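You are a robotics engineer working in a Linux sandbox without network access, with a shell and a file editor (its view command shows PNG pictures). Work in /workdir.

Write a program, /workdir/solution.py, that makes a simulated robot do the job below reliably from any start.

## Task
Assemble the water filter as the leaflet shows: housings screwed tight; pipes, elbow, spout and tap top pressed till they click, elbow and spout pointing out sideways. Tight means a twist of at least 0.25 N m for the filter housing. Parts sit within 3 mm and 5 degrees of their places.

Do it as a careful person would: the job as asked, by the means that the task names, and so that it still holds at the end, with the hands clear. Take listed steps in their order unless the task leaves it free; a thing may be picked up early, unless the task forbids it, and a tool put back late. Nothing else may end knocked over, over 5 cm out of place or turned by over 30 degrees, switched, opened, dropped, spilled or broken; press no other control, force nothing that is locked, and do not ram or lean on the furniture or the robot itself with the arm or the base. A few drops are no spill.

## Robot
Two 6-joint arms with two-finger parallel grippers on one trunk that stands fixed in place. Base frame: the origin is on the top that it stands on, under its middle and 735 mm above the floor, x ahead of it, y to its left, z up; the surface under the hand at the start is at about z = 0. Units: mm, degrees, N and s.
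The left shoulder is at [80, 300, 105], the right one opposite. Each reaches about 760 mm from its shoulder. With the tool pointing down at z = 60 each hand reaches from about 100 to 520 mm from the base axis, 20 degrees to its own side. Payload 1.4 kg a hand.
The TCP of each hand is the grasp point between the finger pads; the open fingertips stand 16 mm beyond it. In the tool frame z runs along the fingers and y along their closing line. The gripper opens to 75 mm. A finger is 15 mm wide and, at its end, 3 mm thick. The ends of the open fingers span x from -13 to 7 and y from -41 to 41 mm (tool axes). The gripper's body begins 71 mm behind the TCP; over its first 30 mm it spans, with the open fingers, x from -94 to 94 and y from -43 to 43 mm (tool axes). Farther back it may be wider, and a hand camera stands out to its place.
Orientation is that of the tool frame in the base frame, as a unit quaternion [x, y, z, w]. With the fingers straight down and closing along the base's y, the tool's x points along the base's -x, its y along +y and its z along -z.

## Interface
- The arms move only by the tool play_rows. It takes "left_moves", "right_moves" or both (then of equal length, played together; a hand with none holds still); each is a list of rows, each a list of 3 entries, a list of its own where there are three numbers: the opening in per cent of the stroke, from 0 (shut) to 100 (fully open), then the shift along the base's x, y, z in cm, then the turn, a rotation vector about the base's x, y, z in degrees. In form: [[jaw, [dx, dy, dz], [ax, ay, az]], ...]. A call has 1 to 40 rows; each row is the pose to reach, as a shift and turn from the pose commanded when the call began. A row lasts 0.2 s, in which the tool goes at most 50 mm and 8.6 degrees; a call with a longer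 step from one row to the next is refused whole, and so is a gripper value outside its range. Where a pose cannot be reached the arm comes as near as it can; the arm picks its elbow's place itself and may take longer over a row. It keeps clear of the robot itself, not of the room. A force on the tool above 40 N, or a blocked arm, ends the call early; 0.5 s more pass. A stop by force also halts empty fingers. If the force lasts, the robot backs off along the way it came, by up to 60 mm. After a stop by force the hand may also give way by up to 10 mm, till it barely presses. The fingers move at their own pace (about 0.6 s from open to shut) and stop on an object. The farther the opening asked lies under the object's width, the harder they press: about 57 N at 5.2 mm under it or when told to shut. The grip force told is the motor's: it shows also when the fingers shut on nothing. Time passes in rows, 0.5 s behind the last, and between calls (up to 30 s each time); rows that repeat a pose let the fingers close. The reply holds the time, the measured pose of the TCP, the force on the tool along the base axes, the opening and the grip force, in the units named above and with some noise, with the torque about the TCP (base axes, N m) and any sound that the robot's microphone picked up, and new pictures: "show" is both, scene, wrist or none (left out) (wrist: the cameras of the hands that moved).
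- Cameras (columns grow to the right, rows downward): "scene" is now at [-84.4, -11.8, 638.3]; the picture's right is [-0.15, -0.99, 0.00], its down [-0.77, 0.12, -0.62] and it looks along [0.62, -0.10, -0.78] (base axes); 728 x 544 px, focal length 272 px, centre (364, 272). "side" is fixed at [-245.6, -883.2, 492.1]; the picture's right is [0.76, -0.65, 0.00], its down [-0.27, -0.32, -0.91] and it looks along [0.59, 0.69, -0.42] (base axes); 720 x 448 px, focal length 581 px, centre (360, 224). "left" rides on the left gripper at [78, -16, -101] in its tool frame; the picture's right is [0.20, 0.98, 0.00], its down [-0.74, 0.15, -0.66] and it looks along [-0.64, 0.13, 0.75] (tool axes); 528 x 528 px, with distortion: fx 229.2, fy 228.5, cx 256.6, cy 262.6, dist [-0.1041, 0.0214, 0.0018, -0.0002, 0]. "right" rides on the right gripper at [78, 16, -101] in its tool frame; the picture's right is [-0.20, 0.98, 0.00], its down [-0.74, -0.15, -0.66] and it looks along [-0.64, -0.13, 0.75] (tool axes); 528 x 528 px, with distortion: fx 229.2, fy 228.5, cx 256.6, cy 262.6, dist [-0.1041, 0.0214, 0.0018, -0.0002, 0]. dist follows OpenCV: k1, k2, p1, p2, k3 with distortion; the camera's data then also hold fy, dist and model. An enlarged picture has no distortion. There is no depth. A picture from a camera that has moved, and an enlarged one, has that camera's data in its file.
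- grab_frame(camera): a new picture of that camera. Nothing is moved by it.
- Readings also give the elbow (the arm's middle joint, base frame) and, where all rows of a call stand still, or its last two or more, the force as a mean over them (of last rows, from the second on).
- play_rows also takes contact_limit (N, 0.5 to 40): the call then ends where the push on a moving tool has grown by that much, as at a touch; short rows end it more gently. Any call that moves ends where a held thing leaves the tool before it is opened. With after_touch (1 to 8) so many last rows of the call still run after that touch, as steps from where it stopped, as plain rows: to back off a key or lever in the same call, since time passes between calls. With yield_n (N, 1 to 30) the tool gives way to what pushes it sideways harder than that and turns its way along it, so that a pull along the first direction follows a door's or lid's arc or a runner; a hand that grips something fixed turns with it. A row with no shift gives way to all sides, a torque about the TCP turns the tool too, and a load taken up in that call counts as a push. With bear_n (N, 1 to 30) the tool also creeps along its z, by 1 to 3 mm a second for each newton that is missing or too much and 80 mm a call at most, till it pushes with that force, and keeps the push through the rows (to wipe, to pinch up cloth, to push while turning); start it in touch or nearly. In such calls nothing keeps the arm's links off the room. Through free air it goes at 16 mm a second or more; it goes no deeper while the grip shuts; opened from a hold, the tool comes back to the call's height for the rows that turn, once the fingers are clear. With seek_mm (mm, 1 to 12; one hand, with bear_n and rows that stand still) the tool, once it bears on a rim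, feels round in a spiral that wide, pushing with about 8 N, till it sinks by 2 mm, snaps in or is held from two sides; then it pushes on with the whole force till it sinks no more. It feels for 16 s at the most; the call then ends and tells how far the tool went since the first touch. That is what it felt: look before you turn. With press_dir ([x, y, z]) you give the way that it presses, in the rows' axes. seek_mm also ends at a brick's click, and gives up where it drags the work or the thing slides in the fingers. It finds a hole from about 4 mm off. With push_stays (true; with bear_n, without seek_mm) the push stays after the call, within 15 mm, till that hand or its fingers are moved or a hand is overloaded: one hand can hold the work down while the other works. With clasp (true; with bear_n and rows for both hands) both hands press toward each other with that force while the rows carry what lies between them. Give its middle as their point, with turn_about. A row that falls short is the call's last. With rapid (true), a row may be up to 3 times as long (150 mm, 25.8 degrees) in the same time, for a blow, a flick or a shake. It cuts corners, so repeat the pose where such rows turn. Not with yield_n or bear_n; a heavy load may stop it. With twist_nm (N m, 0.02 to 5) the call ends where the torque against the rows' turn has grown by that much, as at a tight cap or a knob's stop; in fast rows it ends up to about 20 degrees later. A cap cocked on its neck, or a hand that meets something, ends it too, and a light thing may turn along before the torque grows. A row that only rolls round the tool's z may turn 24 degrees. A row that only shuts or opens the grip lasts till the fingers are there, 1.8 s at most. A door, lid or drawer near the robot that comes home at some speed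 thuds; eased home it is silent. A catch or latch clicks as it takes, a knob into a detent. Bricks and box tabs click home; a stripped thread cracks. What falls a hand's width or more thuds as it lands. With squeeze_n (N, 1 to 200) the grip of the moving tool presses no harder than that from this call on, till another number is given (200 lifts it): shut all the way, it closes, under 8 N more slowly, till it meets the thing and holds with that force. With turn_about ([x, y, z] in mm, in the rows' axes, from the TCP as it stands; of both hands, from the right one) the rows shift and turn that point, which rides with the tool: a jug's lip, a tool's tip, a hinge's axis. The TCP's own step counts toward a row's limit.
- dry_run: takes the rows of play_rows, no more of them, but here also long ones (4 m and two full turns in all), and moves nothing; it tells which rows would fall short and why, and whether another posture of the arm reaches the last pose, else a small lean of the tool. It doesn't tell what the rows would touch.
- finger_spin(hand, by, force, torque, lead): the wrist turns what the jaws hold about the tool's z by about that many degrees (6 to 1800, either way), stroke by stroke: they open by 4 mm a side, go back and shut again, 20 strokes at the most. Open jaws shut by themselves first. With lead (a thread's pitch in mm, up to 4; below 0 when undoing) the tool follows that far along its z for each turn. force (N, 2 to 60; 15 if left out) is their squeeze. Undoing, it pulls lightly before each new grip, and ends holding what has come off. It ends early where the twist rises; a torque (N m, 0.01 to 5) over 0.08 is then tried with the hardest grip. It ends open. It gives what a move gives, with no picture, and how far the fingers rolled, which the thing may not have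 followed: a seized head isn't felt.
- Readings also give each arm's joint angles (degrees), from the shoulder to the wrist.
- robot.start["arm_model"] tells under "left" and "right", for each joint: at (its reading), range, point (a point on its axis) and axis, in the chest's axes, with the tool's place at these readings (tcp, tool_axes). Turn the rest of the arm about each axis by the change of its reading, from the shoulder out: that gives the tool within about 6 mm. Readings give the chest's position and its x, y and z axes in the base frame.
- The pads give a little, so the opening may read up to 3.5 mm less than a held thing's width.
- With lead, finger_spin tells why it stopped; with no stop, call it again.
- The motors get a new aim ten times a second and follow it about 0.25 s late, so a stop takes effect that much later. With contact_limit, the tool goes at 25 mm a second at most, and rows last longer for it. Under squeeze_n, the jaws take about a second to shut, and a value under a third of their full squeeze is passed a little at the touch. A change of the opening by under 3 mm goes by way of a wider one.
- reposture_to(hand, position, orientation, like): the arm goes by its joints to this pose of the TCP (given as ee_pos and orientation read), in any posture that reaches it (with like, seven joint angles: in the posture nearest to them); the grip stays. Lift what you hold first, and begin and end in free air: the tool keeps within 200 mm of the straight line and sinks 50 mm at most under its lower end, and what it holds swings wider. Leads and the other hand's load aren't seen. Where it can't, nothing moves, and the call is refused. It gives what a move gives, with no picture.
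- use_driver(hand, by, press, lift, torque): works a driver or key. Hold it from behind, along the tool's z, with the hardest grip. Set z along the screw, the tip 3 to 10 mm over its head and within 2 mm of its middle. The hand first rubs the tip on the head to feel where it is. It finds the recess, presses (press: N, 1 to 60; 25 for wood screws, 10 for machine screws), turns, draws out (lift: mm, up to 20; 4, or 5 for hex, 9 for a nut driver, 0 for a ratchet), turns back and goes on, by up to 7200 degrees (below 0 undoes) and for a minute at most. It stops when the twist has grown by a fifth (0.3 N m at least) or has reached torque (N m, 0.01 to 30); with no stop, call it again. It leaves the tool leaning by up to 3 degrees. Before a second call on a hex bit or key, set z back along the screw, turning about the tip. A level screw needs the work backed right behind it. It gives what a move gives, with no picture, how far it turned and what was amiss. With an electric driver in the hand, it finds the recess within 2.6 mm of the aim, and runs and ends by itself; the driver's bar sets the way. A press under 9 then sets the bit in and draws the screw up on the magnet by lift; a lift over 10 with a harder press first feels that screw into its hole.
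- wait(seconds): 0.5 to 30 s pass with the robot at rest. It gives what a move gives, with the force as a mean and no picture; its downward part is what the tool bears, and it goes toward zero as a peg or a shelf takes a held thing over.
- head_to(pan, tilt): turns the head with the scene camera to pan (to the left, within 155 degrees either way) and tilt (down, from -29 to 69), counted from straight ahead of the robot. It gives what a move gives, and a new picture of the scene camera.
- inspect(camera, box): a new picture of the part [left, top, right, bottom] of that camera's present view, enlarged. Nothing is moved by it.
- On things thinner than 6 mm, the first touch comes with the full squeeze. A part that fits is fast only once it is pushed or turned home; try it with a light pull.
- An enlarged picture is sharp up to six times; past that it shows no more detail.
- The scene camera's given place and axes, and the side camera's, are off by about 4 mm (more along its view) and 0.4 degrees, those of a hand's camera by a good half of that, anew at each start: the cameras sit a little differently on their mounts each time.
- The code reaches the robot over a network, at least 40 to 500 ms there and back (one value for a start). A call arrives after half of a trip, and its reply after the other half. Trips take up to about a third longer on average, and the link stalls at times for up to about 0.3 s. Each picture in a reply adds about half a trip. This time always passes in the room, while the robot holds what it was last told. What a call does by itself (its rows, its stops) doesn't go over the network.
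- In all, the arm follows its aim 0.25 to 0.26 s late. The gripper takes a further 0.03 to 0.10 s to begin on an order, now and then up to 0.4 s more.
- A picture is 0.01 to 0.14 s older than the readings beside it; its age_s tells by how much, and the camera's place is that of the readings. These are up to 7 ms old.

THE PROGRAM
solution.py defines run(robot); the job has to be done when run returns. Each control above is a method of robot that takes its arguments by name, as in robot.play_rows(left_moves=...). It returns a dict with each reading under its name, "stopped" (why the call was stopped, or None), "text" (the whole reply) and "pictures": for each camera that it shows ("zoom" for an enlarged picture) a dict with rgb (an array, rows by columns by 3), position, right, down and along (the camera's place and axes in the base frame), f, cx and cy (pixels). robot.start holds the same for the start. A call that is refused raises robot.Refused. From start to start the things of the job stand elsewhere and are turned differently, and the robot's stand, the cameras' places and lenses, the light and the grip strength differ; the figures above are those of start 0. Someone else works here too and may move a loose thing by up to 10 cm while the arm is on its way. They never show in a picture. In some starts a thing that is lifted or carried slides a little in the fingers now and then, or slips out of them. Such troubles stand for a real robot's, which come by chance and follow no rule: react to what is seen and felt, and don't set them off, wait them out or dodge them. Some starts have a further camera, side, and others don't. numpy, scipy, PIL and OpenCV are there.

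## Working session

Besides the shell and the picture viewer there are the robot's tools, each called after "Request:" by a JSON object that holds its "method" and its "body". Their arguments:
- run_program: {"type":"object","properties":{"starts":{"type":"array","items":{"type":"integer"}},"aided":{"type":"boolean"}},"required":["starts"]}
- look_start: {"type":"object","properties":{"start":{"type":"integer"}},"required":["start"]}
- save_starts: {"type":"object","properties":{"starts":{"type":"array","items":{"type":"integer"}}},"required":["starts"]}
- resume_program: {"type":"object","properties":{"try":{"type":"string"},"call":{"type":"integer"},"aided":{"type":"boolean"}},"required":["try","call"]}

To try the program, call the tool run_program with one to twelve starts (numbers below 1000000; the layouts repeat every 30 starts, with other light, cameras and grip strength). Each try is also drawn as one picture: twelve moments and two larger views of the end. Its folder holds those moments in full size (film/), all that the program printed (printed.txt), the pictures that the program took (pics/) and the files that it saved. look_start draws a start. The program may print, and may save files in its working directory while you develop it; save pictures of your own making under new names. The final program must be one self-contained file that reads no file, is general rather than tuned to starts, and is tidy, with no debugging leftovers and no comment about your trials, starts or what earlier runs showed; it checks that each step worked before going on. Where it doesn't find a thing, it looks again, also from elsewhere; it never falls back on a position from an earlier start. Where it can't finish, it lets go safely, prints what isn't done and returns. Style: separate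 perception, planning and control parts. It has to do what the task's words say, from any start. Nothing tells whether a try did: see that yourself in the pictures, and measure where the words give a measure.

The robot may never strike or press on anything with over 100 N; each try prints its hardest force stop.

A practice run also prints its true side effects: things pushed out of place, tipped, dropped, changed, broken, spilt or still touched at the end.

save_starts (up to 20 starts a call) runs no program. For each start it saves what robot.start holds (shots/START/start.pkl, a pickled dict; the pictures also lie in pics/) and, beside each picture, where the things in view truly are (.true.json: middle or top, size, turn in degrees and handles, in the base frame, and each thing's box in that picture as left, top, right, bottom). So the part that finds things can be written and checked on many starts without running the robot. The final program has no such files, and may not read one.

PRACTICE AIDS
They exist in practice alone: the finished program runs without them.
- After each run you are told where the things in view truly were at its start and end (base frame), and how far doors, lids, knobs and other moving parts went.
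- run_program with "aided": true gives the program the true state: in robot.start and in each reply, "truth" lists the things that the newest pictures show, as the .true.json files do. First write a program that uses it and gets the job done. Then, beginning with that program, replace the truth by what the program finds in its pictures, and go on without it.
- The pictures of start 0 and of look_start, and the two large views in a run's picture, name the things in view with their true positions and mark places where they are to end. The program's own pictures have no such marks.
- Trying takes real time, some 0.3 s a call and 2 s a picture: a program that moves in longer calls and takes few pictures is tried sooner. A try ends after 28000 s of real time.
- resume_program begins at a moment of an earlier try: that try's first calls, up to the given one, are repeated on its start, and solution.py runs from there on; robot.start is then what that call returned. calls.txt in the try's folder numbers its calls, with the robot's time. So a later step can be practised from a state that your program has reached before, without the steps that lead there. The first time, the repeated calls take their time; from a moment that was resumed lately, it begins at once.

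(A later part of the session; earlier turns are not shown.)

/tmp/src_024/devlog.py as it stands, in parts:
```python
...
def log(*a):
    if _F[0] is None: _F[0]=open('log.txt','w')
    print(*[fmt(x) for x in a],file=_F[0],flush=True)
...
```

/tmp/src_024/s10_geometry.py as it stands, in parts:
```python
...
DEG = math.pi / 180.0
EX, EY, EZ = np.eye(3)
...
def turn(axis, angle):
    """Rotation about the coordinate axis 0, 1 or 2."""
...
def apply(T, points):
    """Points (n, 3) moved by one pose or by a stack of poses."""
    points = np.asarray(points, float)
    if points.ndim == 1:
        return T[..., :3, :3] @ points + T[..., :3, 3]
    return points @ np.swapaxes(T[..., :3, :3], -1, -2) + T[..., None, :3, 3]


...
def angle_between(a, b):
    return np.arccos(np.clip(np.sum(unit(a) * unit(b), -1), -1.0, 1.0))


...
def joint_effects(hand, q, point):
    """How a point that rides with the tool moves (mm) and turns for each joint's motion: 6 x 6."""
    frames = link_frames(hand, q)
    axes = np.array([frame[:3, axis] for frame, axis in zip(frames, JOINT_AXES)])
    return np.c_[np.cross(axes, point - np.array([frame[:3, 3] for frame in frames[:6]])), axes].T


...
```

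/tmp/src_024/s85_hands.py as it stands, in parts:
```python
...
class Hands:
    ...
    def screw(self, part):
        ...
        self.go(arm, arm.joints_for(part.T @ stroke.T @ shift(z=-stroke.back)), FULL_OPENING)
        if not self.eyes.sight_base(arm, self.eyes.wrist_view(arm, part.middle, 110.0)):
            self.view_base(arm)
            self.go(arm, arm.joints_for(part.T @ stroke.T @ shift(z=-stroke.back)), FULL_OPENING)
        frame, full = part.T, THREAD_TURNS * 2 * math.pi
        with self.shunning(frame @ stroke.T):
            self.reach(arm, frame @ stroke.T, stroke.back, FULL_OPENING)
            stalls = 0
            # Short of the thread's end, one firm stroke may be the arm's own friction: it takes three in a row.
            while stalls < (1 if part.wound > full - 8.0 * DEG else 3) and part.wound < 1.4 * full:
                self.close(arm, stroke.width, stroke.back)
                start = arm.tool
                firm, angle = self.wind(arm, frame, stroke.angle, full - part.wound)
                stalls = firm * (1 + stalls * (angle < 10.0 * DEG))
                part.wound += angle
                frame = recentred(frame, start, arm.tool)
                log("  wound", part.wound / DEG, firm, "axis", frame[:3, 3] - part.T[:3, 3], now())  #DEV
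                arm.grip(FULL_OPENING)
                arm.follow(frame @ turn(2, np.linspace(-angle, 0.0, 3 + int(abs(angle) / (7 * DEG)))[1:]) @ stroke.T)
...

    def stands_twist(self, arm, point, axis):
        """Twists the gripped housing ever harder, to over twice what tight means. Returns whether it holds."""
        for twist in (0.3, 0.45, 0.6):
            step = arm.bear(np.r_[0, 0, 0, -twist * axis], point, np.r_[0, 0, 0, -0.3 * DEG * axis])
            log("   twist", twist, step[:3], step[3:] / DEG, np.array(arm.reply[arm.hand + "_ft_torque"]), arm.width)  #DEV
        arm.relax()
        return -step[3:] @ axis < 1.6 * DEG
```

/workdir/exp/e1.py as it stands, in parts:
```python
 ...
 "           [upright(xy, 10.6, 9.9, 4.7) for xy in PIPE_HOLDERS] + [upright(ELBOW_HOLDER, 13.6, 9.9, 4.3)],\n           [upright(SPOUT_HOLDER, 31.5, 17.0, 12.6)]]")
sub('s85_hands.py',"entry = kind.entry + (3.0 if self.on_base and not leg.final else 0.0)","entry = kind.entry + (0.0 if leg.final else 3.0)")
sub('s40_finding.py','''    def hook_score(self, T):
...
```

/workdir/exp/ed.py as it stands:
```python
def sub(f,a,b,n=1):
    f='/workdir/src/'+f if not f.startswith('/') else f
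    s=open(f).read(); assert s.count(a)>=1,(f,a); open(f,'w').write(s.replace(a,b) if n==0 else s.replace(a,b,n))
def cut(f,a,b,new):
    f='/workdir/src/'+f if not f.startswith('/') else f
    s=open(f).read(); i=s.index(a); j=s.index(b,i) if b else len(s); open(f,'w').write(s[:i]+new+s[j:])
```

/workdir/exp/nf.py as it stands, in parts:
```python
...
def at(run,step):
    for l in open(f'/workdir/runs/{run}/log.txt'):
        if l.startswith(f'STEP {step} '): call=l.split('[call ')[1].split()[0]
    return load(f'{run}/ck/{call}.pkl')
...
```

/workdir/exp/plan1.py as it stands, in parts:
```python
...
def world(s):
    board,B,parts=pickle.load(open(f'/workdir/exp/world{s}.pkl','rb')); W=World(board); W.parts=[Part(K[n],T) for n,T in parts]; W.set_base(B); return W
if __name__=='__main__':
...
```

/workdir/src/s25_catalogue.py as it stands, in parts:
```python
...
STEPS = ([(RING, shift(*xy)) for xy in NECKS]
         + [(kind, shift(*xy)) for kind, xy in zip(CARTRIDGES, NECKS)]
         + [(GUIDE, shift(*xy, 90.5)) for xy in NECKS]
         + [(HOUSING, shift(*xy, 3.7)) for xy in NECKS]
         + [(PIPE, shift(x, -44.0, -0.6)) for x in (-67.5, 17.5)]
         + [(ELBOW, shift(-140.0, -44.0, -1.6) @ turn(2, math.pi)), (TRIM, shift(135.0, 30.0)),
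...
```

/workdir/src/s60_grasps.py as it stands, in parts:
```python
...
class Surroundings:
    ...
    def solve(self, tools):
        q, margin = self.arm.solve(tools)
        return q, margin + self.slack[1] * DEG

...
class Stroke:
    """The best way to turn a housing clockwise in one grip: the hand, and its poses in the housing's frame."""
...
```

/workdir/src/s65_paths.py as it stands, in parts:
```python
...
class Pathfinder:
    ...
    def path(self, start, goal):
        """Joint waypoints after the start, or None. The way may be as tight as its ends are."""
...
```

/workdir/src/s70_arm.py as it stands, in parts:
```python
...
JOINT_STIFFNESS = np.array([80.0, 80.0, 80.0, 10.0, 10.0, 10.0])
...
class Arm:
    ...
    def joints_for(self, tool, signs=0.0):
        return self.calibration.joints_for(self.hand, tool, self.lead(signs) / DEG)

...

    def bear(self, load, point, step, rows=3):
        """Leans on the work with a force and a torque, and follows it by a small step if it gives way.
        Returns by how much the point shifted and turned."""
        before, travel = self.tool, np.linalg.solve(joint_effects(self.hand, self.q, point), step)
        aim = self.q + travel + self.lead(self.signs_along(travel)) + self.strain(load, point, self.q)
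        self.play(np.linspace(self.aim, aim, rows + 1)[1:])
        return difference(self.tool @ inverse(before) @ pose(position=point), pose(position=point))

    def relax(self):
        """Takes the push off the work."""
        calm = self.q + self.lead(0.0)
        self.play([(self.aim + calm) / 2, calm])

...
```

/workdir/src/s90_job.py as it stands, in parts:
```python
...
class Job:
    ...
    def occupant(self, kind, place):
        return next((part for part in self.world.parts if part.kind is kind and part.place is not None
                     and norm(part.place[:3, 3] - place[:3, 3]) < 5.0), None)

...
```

```bash
cd /workdir; cat > /tmp/e2.py <<'EOF'
import sys; sys.path.insert(0,'/workdir/exp')
from ed import *
cut('s85_hands.py','    def stands_twist(',None,'''    def stands_twist(self, arm, point, axis):
        """Twists the gripped housing ever harder, to over twice what tight means. Returns whether it holds:
        it then gives only a small share of the turn that the arm's springs would make in free air."""
        turning = np.r_[0, 0, 0, -axis]
        stiffness = arm.stiffness(turning, point)
        hardest = np.interp(stiffness, (14.0, 35.0), (0.6, 0.7))
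        for share in (0.5, 0.75, 1.0, 1.0, 1.0):
            step = arm.bear(share * hardest * turning, point, 0.3 * DEG * turning)
            given = step @ turning / (0.3 * DEG + hardest / stiffness)
            log("   twist", share * hardest, step[:3], step[3:] / DEG, np.array(arm.reply[arm.hand + "_ft_torque"]), arm.width, "k", stiffness, "given", given)  #DEV
            if share == 1.0 and not 0.43 < given < 0.7:
                break
        arm.relax()
        return given < 0.43
''')
sub('s70_arm.py','''    def bear(self, load''','''    def stiffness(self, turning, point):
        """The torque for each radian by which the joints' springs are turned about a point."""
        return JOINT_STIFFNESS @ np.linalg.solve(joint_effects(self.hand, self.q, point), turning) ** 2

    def bear(self, load''')
EOF
python3 /tmp/e2.py; cd exp; cat > kk.py <<'EOF'
from tb import *
for run,step in (('023_start45',10),('023_start45',11),('023_start45',12),('023_start69',12),('023_start69',10)):
    job=at(run,step); W=job.world
    part=job.occupant(*STEPS[step-1]); W.parts=[p for p in W.parts]
    S=Stroke(W,job.arms,part); arm=job.arms[S.hand]; out=[]
    for a in np.linspace(0,S.angle,4):
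        arm.q=arm.joints_for(part.T@turn(2,-a)@S.T); out.append(arm.stiffness(np.r_[0,0,0,-EZ],apply(part.T,100*EZ)))
    print(run,step,S.hand,round(S.cost,1),S.angle/DEG,angle_between(S.T[:3,2],-EZ)/DEG,part.middle,np.array(out),'free',0.3+0.6/np.array(out)/DEG)
EOF
python3 kk.py
```

```text
023_start45 10 left 7.2 45.0 75.0 [652.6  65.9 112.6] [ 29.5  41.1  89.8 306.1] free [1.5 1.1 0.7 0.4]
023_start45 11 left 3.5 97.49999999999999 45.0 [567.6  66.7 111.7] [496.3  34.8  31.8 722.9] free [0.4 1.3 1.4 0.3]
023_start45 12 left 2.8 112.49999999999999 29.99999999999999 [482.7  68.  111.8] [ 97.9  20.1  21.4 130.7] free [0.7 2.  1.9 0.6]
023_start69 12 left 2.2 142.5 14.999999999999995 [293.8 -14.1 110.2] [16.  11.5 12.  14.6] free [2.4 3.3 3.2 2.7]
023_start69 10 left 1.9 157.5 14.999999999999995 [134.5  48.5 107.2] [13.9 11.3 11.8 12.7] free [2.8 3.3 3.2 3. ]
```

```bash
cd /workdir; cat > /tmp/e3.py <<'EOF'
import sys; sys.path.insert(0,'/workdir/exp')
from ed import *
cut('s85_hands.py','    def stands_twist(',None,'''    def stands_twist(self, arm, point, axis):
        """Twists the gripped housing ever harder, to over twice what tight means. Returns whether it holds:
        it then gives only a small share of the turn by which the joints' springs are wound up."""
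        turning = np.r_[0, 0, 0, -axis]
        little = max(0.5 * DEG, 0.3 / arm.stiffness(turning, point))
        for twist in (0.3, 0.45, 0.6, 0.6, 0.6, 0.6):
            given = arm.bear(twist * turning, point, 0.3 * DEG * turning) @ turning
            log("   twist", twist, given / DEG, "of", little / DEG, np.array(arm.reply[arm.hand + "_ft_torque"]), arm.width)  #DEV
            if twist > 0.5 and not little < given < 2.4 * DEG:
                break
        arm.relax()
        return given < little
''')
sub('s85_hands.py','''            # Short of the thread's end, one firm stroke may be the arm's own friction: it takes three in a row.
            while stalls < (1 if part.wound > full - 8.0 * DEG else 3) and part.wound < 1.4 * full:
''','''            # Short of the thread's end, one firm stroke may be the arm's own friction: it takes up to three in a row.
            while stalls <= (part.wound < full + 4.0 * DEG) + 1 * (part.wound < full - 8.0 * DEG) and part.wound < 1.4 * full:
''')
EOF
python3 /tmp/e3.py; sed -n '/STEP 12/,/STEP 14/p' runs/023_start31/log.txt | cut -c1-190 | grep -v glide | tail -42
```

```text
   held 0.48 [-0.58 1.35 1.59] [2.04 -1.35 1.70] #189
   sight 0.60 chi 1 [1.35 -0.95 -0.13] [0.16 -0.02 -0.18] #190
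  at [0.28 -1.37 22.1]
   held 0.53 [-0.10 0.08 0.14] [0.38 -0.21 0.30] #191
   sight 0.66 chi 11 [-1.35 1.09 -0.09] [0.04 -0.05 0.16] #192
  at [-0.03 0.10 13.3]
   head cost 2.00
  entered [-0.55 -0.08 9.92] of 10.20
  push 3.50 [-0.05 0.19 7.10] read [0.80 -3.20 2.30] 51.60
  down [-0.68 -0.14 2.31]
   TEXT 667 (heard: snap)
  push 5.00 [-1.65 -0.96 -1.27] read [0.30 -5.00 6.70] 51.60
   TEXT 668 (heard: pop)
  push 3.00 [-1.38 -0.37 0.62] read [-1.10 -0.50 3.10] 51.60
 TROUBLE the link pipe has come loose again [call 670 t 1349 cpu 134 mem 470]
   base by head 2.84
   tiles #193
survey (elbo[225,8,18]0.81 tap[467,-252,23]0.65 spou[147,-77,10]0.51 trim[485,27,18]0.72 link[309,83,64]0.44) missing ()
  leg left 2.01 final tilt 16 > 16 w 12.00 at [308.9 83.3 63.7] [call 684 t 1358 cpu 136 mem 470]
   look prior 0.65 65.01 ((0.67 69.23))
   sight 0.48 chi 1 [-0.69 0.83 0.89] [3.65 2.10 -0.01] #201
   examined link pipe (1.30) moved [-0.49 -0.80 0.56] 4.14
   gripped 12.20 of 12.00
   slipped? (0.34 0.34 0.27 0.27 0.23 0.22 0.22 0.21)
   held 0.34 [0.56 -0.72 -0.21] [-1.07 0.01 2.05] #202
  onward 0.12 final [308.7 83.1 46.4] [0.00 -0.01 1.00]
   slipped? (0.39 0.39 0.33 0.33)
   held 0.39 [-0.69 0.44 1.73] [-0.83 -0.51 -0.65] #203
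   sight 0.61 chi 1 [-0.32 0.48 0.34] [-0.07 0.07 0.34] #204
  at [3.05 0.50 21.1]
   slipped? (0.41 0.41 0.39 0.39)
   held 0.41 [-0.03 0.33 -0.26] [0.29 0.52 0.35] #205
   sight 0.58 chi 2 [0.40 0.22 -0.06] [0.04 0.00 0.09] #206
  at [0.06 0.02 14.3]
   head cost 1.25
  entered [-0.27 0.41 6.91] of 10.20
  down [0.21 0.93 1.45]
  push 5.00 [1.37 -0.99 -1.17] read [0.60 0.10 6.60] 11.80
   TEXT 700 (heard: snap)
  push 9.00 [1.81 -0.61 -3.25] read [-1.70 2.00 8.00] 11.80
  push 3.00 [2.28 -0.03 -2.33] read [-1.20 2.70 0.10] 11.80
STEP 14 elbow [call 703 t 1390 cpu 138 mem 470]
```

```bash
cd /workdir; python3 - <<'EOF'
import sys; sys.path.insert(0,'/workdir/exp')
from ed import *
sub('s85_hands.py','''            while stalls <= (part.wound < full + 4.0 * DEG) + 1 * (part.wound < full - 8.0 * DEG) and part.wound < 1.4 * full:
''','''            while stalls <= np.sum(part.wound < full + np.array([-8.0, 4.0]) * DEG) and part.wound < 1.4 * full:
''')
EOF
grep -B3 -A1 "heard: .*pop" runs/02[123]*/log.txt | cut -c1-150 | sed 's/runs.//;s/.log.txt//'; grep -ho "heard: [a-z ,]*" runs/02[123]*/log.txt | sort | uniq -c
```

```text
021_start22-   TEXT 643 (heard: snap)
021_start22-  push 5.00 [-0.25 -1.73 -0.86] read [-2.40 -7.20 0.60] 32.40
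021_start22-  push 3.00 [-0.44 -2.28 -0.97] read [-2.70 -9.50 -1.00] 32.40
021_start22:   TEXT 645 (heard: pop)
021_start22- TROUBLE the elbow has come loose again [call 646 t 1327 cpu 99 mem 324]
--
021_start24-  push 5.00 [-0.44 -1.10 -0.76] read [0.60 -3.50 6.10] 51.60
021_start24-   TEXT 580 (heard: snap)
021_start24-  push 9.00 [-0.78 -1.84 -2.75] read [0.40 -3.80 10.1] 51.60
021_start24:   TEXT 581 (heard: pop)
021_start24-  push 3.00 [-0.65 -1.07 0.84] read [1.30 -4.90 1.10] 51.60
--
021_start26-   glide [0.51 -0.78 1.92] dq [0.14 -0.51 0.14 0.22 0.08 -0.20]
021_start26-   glide [-0.74 1.11 -0.41] dq [-0.21 0.11 -0.00 -0.13 -0.13 0.19]
021_start26-   gripped 14.10 of 14.80
021_start26:   TEXT 683 (heard: pop)
021_start26-   held 0.56 [0.36 0.20 -0.51] [0.05 -0.04 0.25] #198
--
021_start26-  push 14.00 [-2.49 -5.88 -3.12] read [-2.40 -5.50 12.8] 30.80
021_start26-  push 20.00 [-1.22 -7.39 -6.26] read [0.30 0.90 21.3] 30.80
021_start26-   TEXT 786 (heard: snap)
021_start26:   TEXT 787 (heard: pop)
021_start26-   glide [-0.87 -0.00 -1.48] dq [-0.03 -0.06 0.33 0.20 -0.21 0.23]
--
021_start28-  down [1.33 0.63 0.99]
021_start28-   TEXT 663 (heard: snap)
021_start28-  push 5.00 [2.59 0.67 -2.80] read [0.10 -0.90 6.20] 31.90
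021_start28:   TEXT 664 (heard: pop)
021_start28-  push 3.00 [3.10 1.46 -1.43] read [-0.40 -3.20 1.80] 31.90
--
021_start47-  push 20.00 [-0.81 -0.03 -6.14] read [-2.10 1.10 21.0] 30.60
021_start47-  push 26.00 [0.86 1.84 -9.54] read [-1.20 1.50 25.1] 30.70
021_start47-   TEXT 1075 (heard: snap)
021_start47:   TEXT 1076 (heard: pop)
021_start47-   glide [0.77 -0.94 -1.11] dq [-0.11 0.28 -0.01 -0.08 0.11 -0.33]
--
022_start32-   glide [0.76 -0.15 0.79] dq [-0.01 -0.24 0.03 0.22 0.12 -0.15]
022_start32-   glide [-0.33 0.64 0.15] dq [-0.05 -0.16 0.09 0.04 -0.11 -0.13]
022_start32-   gripped 13.90 of 14.80
022_start32:   TEXT 611 (heard: pop)
022_start32-   held 0.51 [-0.53 0.22 0.81] [0.02 0.00 -0.15] #175
--
022_start38-  down [0.40 -0.41 1.31]
022_start38-   TEXT 677 (heard: snap)
022_start38-  push 5.00 [0.22 -2.25 0.17] read [1.00 2.80 3.60] 32.60
022_start38:   TEXT 678 (heard: pop)
022_start38-  push 3.00 [-0.08 -3.28 -0.06] read [-0.20 -3.40 1.60] 32.60
--
022_start39-   examined elbow (1.22) moved [-0.43 0.31 0.70] 1.89
022_start39-   glide [-0.99 -0.30 -0.44] dq [0.22 0.02 0.01 -0.08 0.23 0.11]
022_start39-   glide [-0.17 0.75 -0.57] dq [-0.01 0.01 0.25 0.47 -0.17 -0.10]
022_start39:   TEXT 697 (heard: pop)
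022_start39-   gripped 13.20 of 14.80
--
022_start50-   glide [-0.39 -0.49 0.86] dq [-0.03 -0.12 -0.15 -0.29 -0.20 -0.06]
022_start50-   glide [0.07 1.26 0.84] dq [-0.13 -0.10 0.04 0.19 0.04 0.11]
022_start50-   gripped 8.90 of 9.40
022_start50:   TEXT 755 (heard: pop)
022_start50-   held 0.46 [-0.00 0.25 1.16] [-0.23 -2.28 -0.44] #225
--
022_start50-   glide [-0.22 0.05 0.83] dq [-0.05 -0.15 -0.01 -0.04 -0.09 -0.04]
022_start50-   glide [-0.24 -0.11 -0.27] dq [-0.00 -0.13 0.19 0.16 -0.01 -0.06]
022_start50-   gripped 8.90 of 9.40
022_start50:   TEXT 796 (heard: pop)
022_start50-   held 0.54 [0.25 0.36 -0.39] [0.34 -3.01 -0.82] #242
--
022_start57-   glide [1.32 0.57 1.88] dq [-0.06 -0.06 0.19 0.06 0.09 -0.04]
022_start57-   glide [0.49 -1.25 -0.43] dq [-0.07 -0.03 0.12 -0.56 -0.01 -0.19]
022_start57-   gripped 9.10 of 9.40
022_start57:   TEXT 998 (heard: pop)
022_start57-   held 0.47 [-1.35 0.58 -0.82] [0.27 -6.78 0.65] #299
--
023_start31-  down [-0.68 -0.14 2.31]
023_start31-   TEXT 667 (heard: snap)
023_start31-  push 5.00 [-1.65 -0.96 -1.27] read [0.30 -5.00 6.70] 51.60
023_start31:   TEXT 668 (heard: pop)
023_start31-  push 3.00 [-1.38 -0.37 0.62] read [-1.10 -0.50 3.10] 51.60
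--
023_start44-   TEXT 531 (heard: snap)
023_start44-  push 5.00 [0.64 0.27 -0.86] read [3.00 0.90 9.60] 10.90
023_start44-  push 3.00 [0.21 0.57 -0.66] read [1.50 1.40 2.00] 10.90
023_start44:   TEXT 534 (heard: pop)
023_start44- TROUBLE the link pipe has come loose again [call 534 t 1105 cpu 68 mem 320]
--
023_start44-   glide [-1.47 0.10 0.94] dq [-0.17 -0.25 0.06 -0.16 -0.12 -0.32]
023_start44-   TEXT 553 (heard: snap)
023_start44-   gripped 11.50 of 12.00
023_start44:   TEXT 554 (heard: pop)
023_start44-   held 0.47 [-1.51 -0.72 0.36] [6.83 0.84 0.40] #148
--
023_start66-  push 3.50 [0.61 -0.54 2.38] read [9.10 -1.40 2.30] 32.20
023_start66-   TEXT 856 (heard: snap)
023_start66-  push 5.00 [-1.00 -1.96 -0.27] read [-5.40 -0.30 4.50] 32.20
023_start66:   TEXT 857 (heard: pop)
023_start66-  push 3.00 [-1.32 -3.17 0.79] read [-0.20 -0.50 2.00] 32.20
     16 heard: pop
    188 heard: snap
      1 heard: thud
      1 heard: thud, thud, thud, thud
```

```bash
cd /workdir; grep -n "while stalls" -B1 src/s85_hands.py; sed -n '/def stands_twist/,$p' src/s85_hands.py; python3 build.py dev exp/t2.py; python3 exp/lint.py | tail -15; cat build.py; ls runs | tail -3; df -h /workdir | tail -1; free -m
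```

```text
482-            # Short of the thread's end, one firm stroke may be the arm's own friction: it takes up to three in a row.
483:            while stalls <= np.sum(part.wound < full + np.array([-8.0, 4.0]) * DEG) and part.wound < 1.4 * full:
    def stands_twist(self, arm, point, axis):
        """Twists the gripped housing ever harder, to over twice what tight means. Returns whether it holds:
        it then gives only a small share of the turn by which the joints' springs are wound up."""
        turning = np.r_[0, 0, 0, -axis]
        little = max(0.5 * DEG, 0.3 / arm.stiffness(turning, point))
        for twist in (0.3, 0.45, 0.6, 0.6, 0.6, 0.6):
            given = arm.bear(twist * turning, point, 0.3 * DEG * turning) @ turning
            log("   twist", twist, given / DEG, "of", little / DEG, np.array(arm.reply[arm.hand + "_ft_torque"]), arm.width)  #DEV
            if twist > 0.5 and not little < given < 2.4 * DEG:
                break
        arm.relax()
        return given < little
3731 lines
unused local T hidden_cost
unused local eye hidden_cost
unused local around best_eyes
unused local screens best_eyes
unused local eye best_eyes
unused local tool finger_screens
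unused local board scene_tiles
unused local tile scene_tiles
unused local fitted sight_held
unused local M lambda
unused local eyes view_from_elsewhere
unused local slack cheapest
never used ['deadline', 'restore', 'run']
unknown attrs ['CDLL', 'LOCK_EX', 'LOCK_NB', 'Refused', 'STEP', 'environ', 'equations', 'flock', 'format_exc', 'grab_frame', 'head_to', 'inspect', 'lesson', 'mallopt', 'play_rows', 'reposture_to', 'truth', 'vertices']
long lines 32
"""python3 build.py dev|final : writes solution.py"""
import sys,glob,re
dev=sys.argv[1]=='dev'; out=[]
for f in sorted(glob.glob('/workdir/src/s[0-9]*.py')):
    lines=open(f).read().split('\n')
    lines=[l for l in lines if not re.match(r'from s\d+_\w+ import \*',l)]
    if dev: lines=[("import sys; sys.path.insert(0,'/workdir/src'); "+l) if l.startswith('from devlog') else l for l in lines]
    else: lines=[l for l in lines if not l.rstrip().endswith('#DEV')]
    out.append('\n'.join(lines).strip('\n'))
text='\n\n\n'.join(out)+'\n'
if dev:
    text="import os\nfor _k in ('OMP','OPENBLAS'): os.environ[_k+'_NUM_THREADS']='1'\n"+text+"cv2.setNumThreads(1)\n"
    for extra in sys.argv[2:]: text+='\n'+open(extra).read()
compile(text,'solution.py','exec'); open('/workdir/solution.py','w').write(text); print(len(text.split('\n')),'lines')
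023_start87
024_start0
024_start6
/dev/vda        252G   16G   67G  19% /
               total        used        free      shared  buff/cache   available
Mem:            3984         479        3354          13         446        3505
Swap:              0           0           0
```

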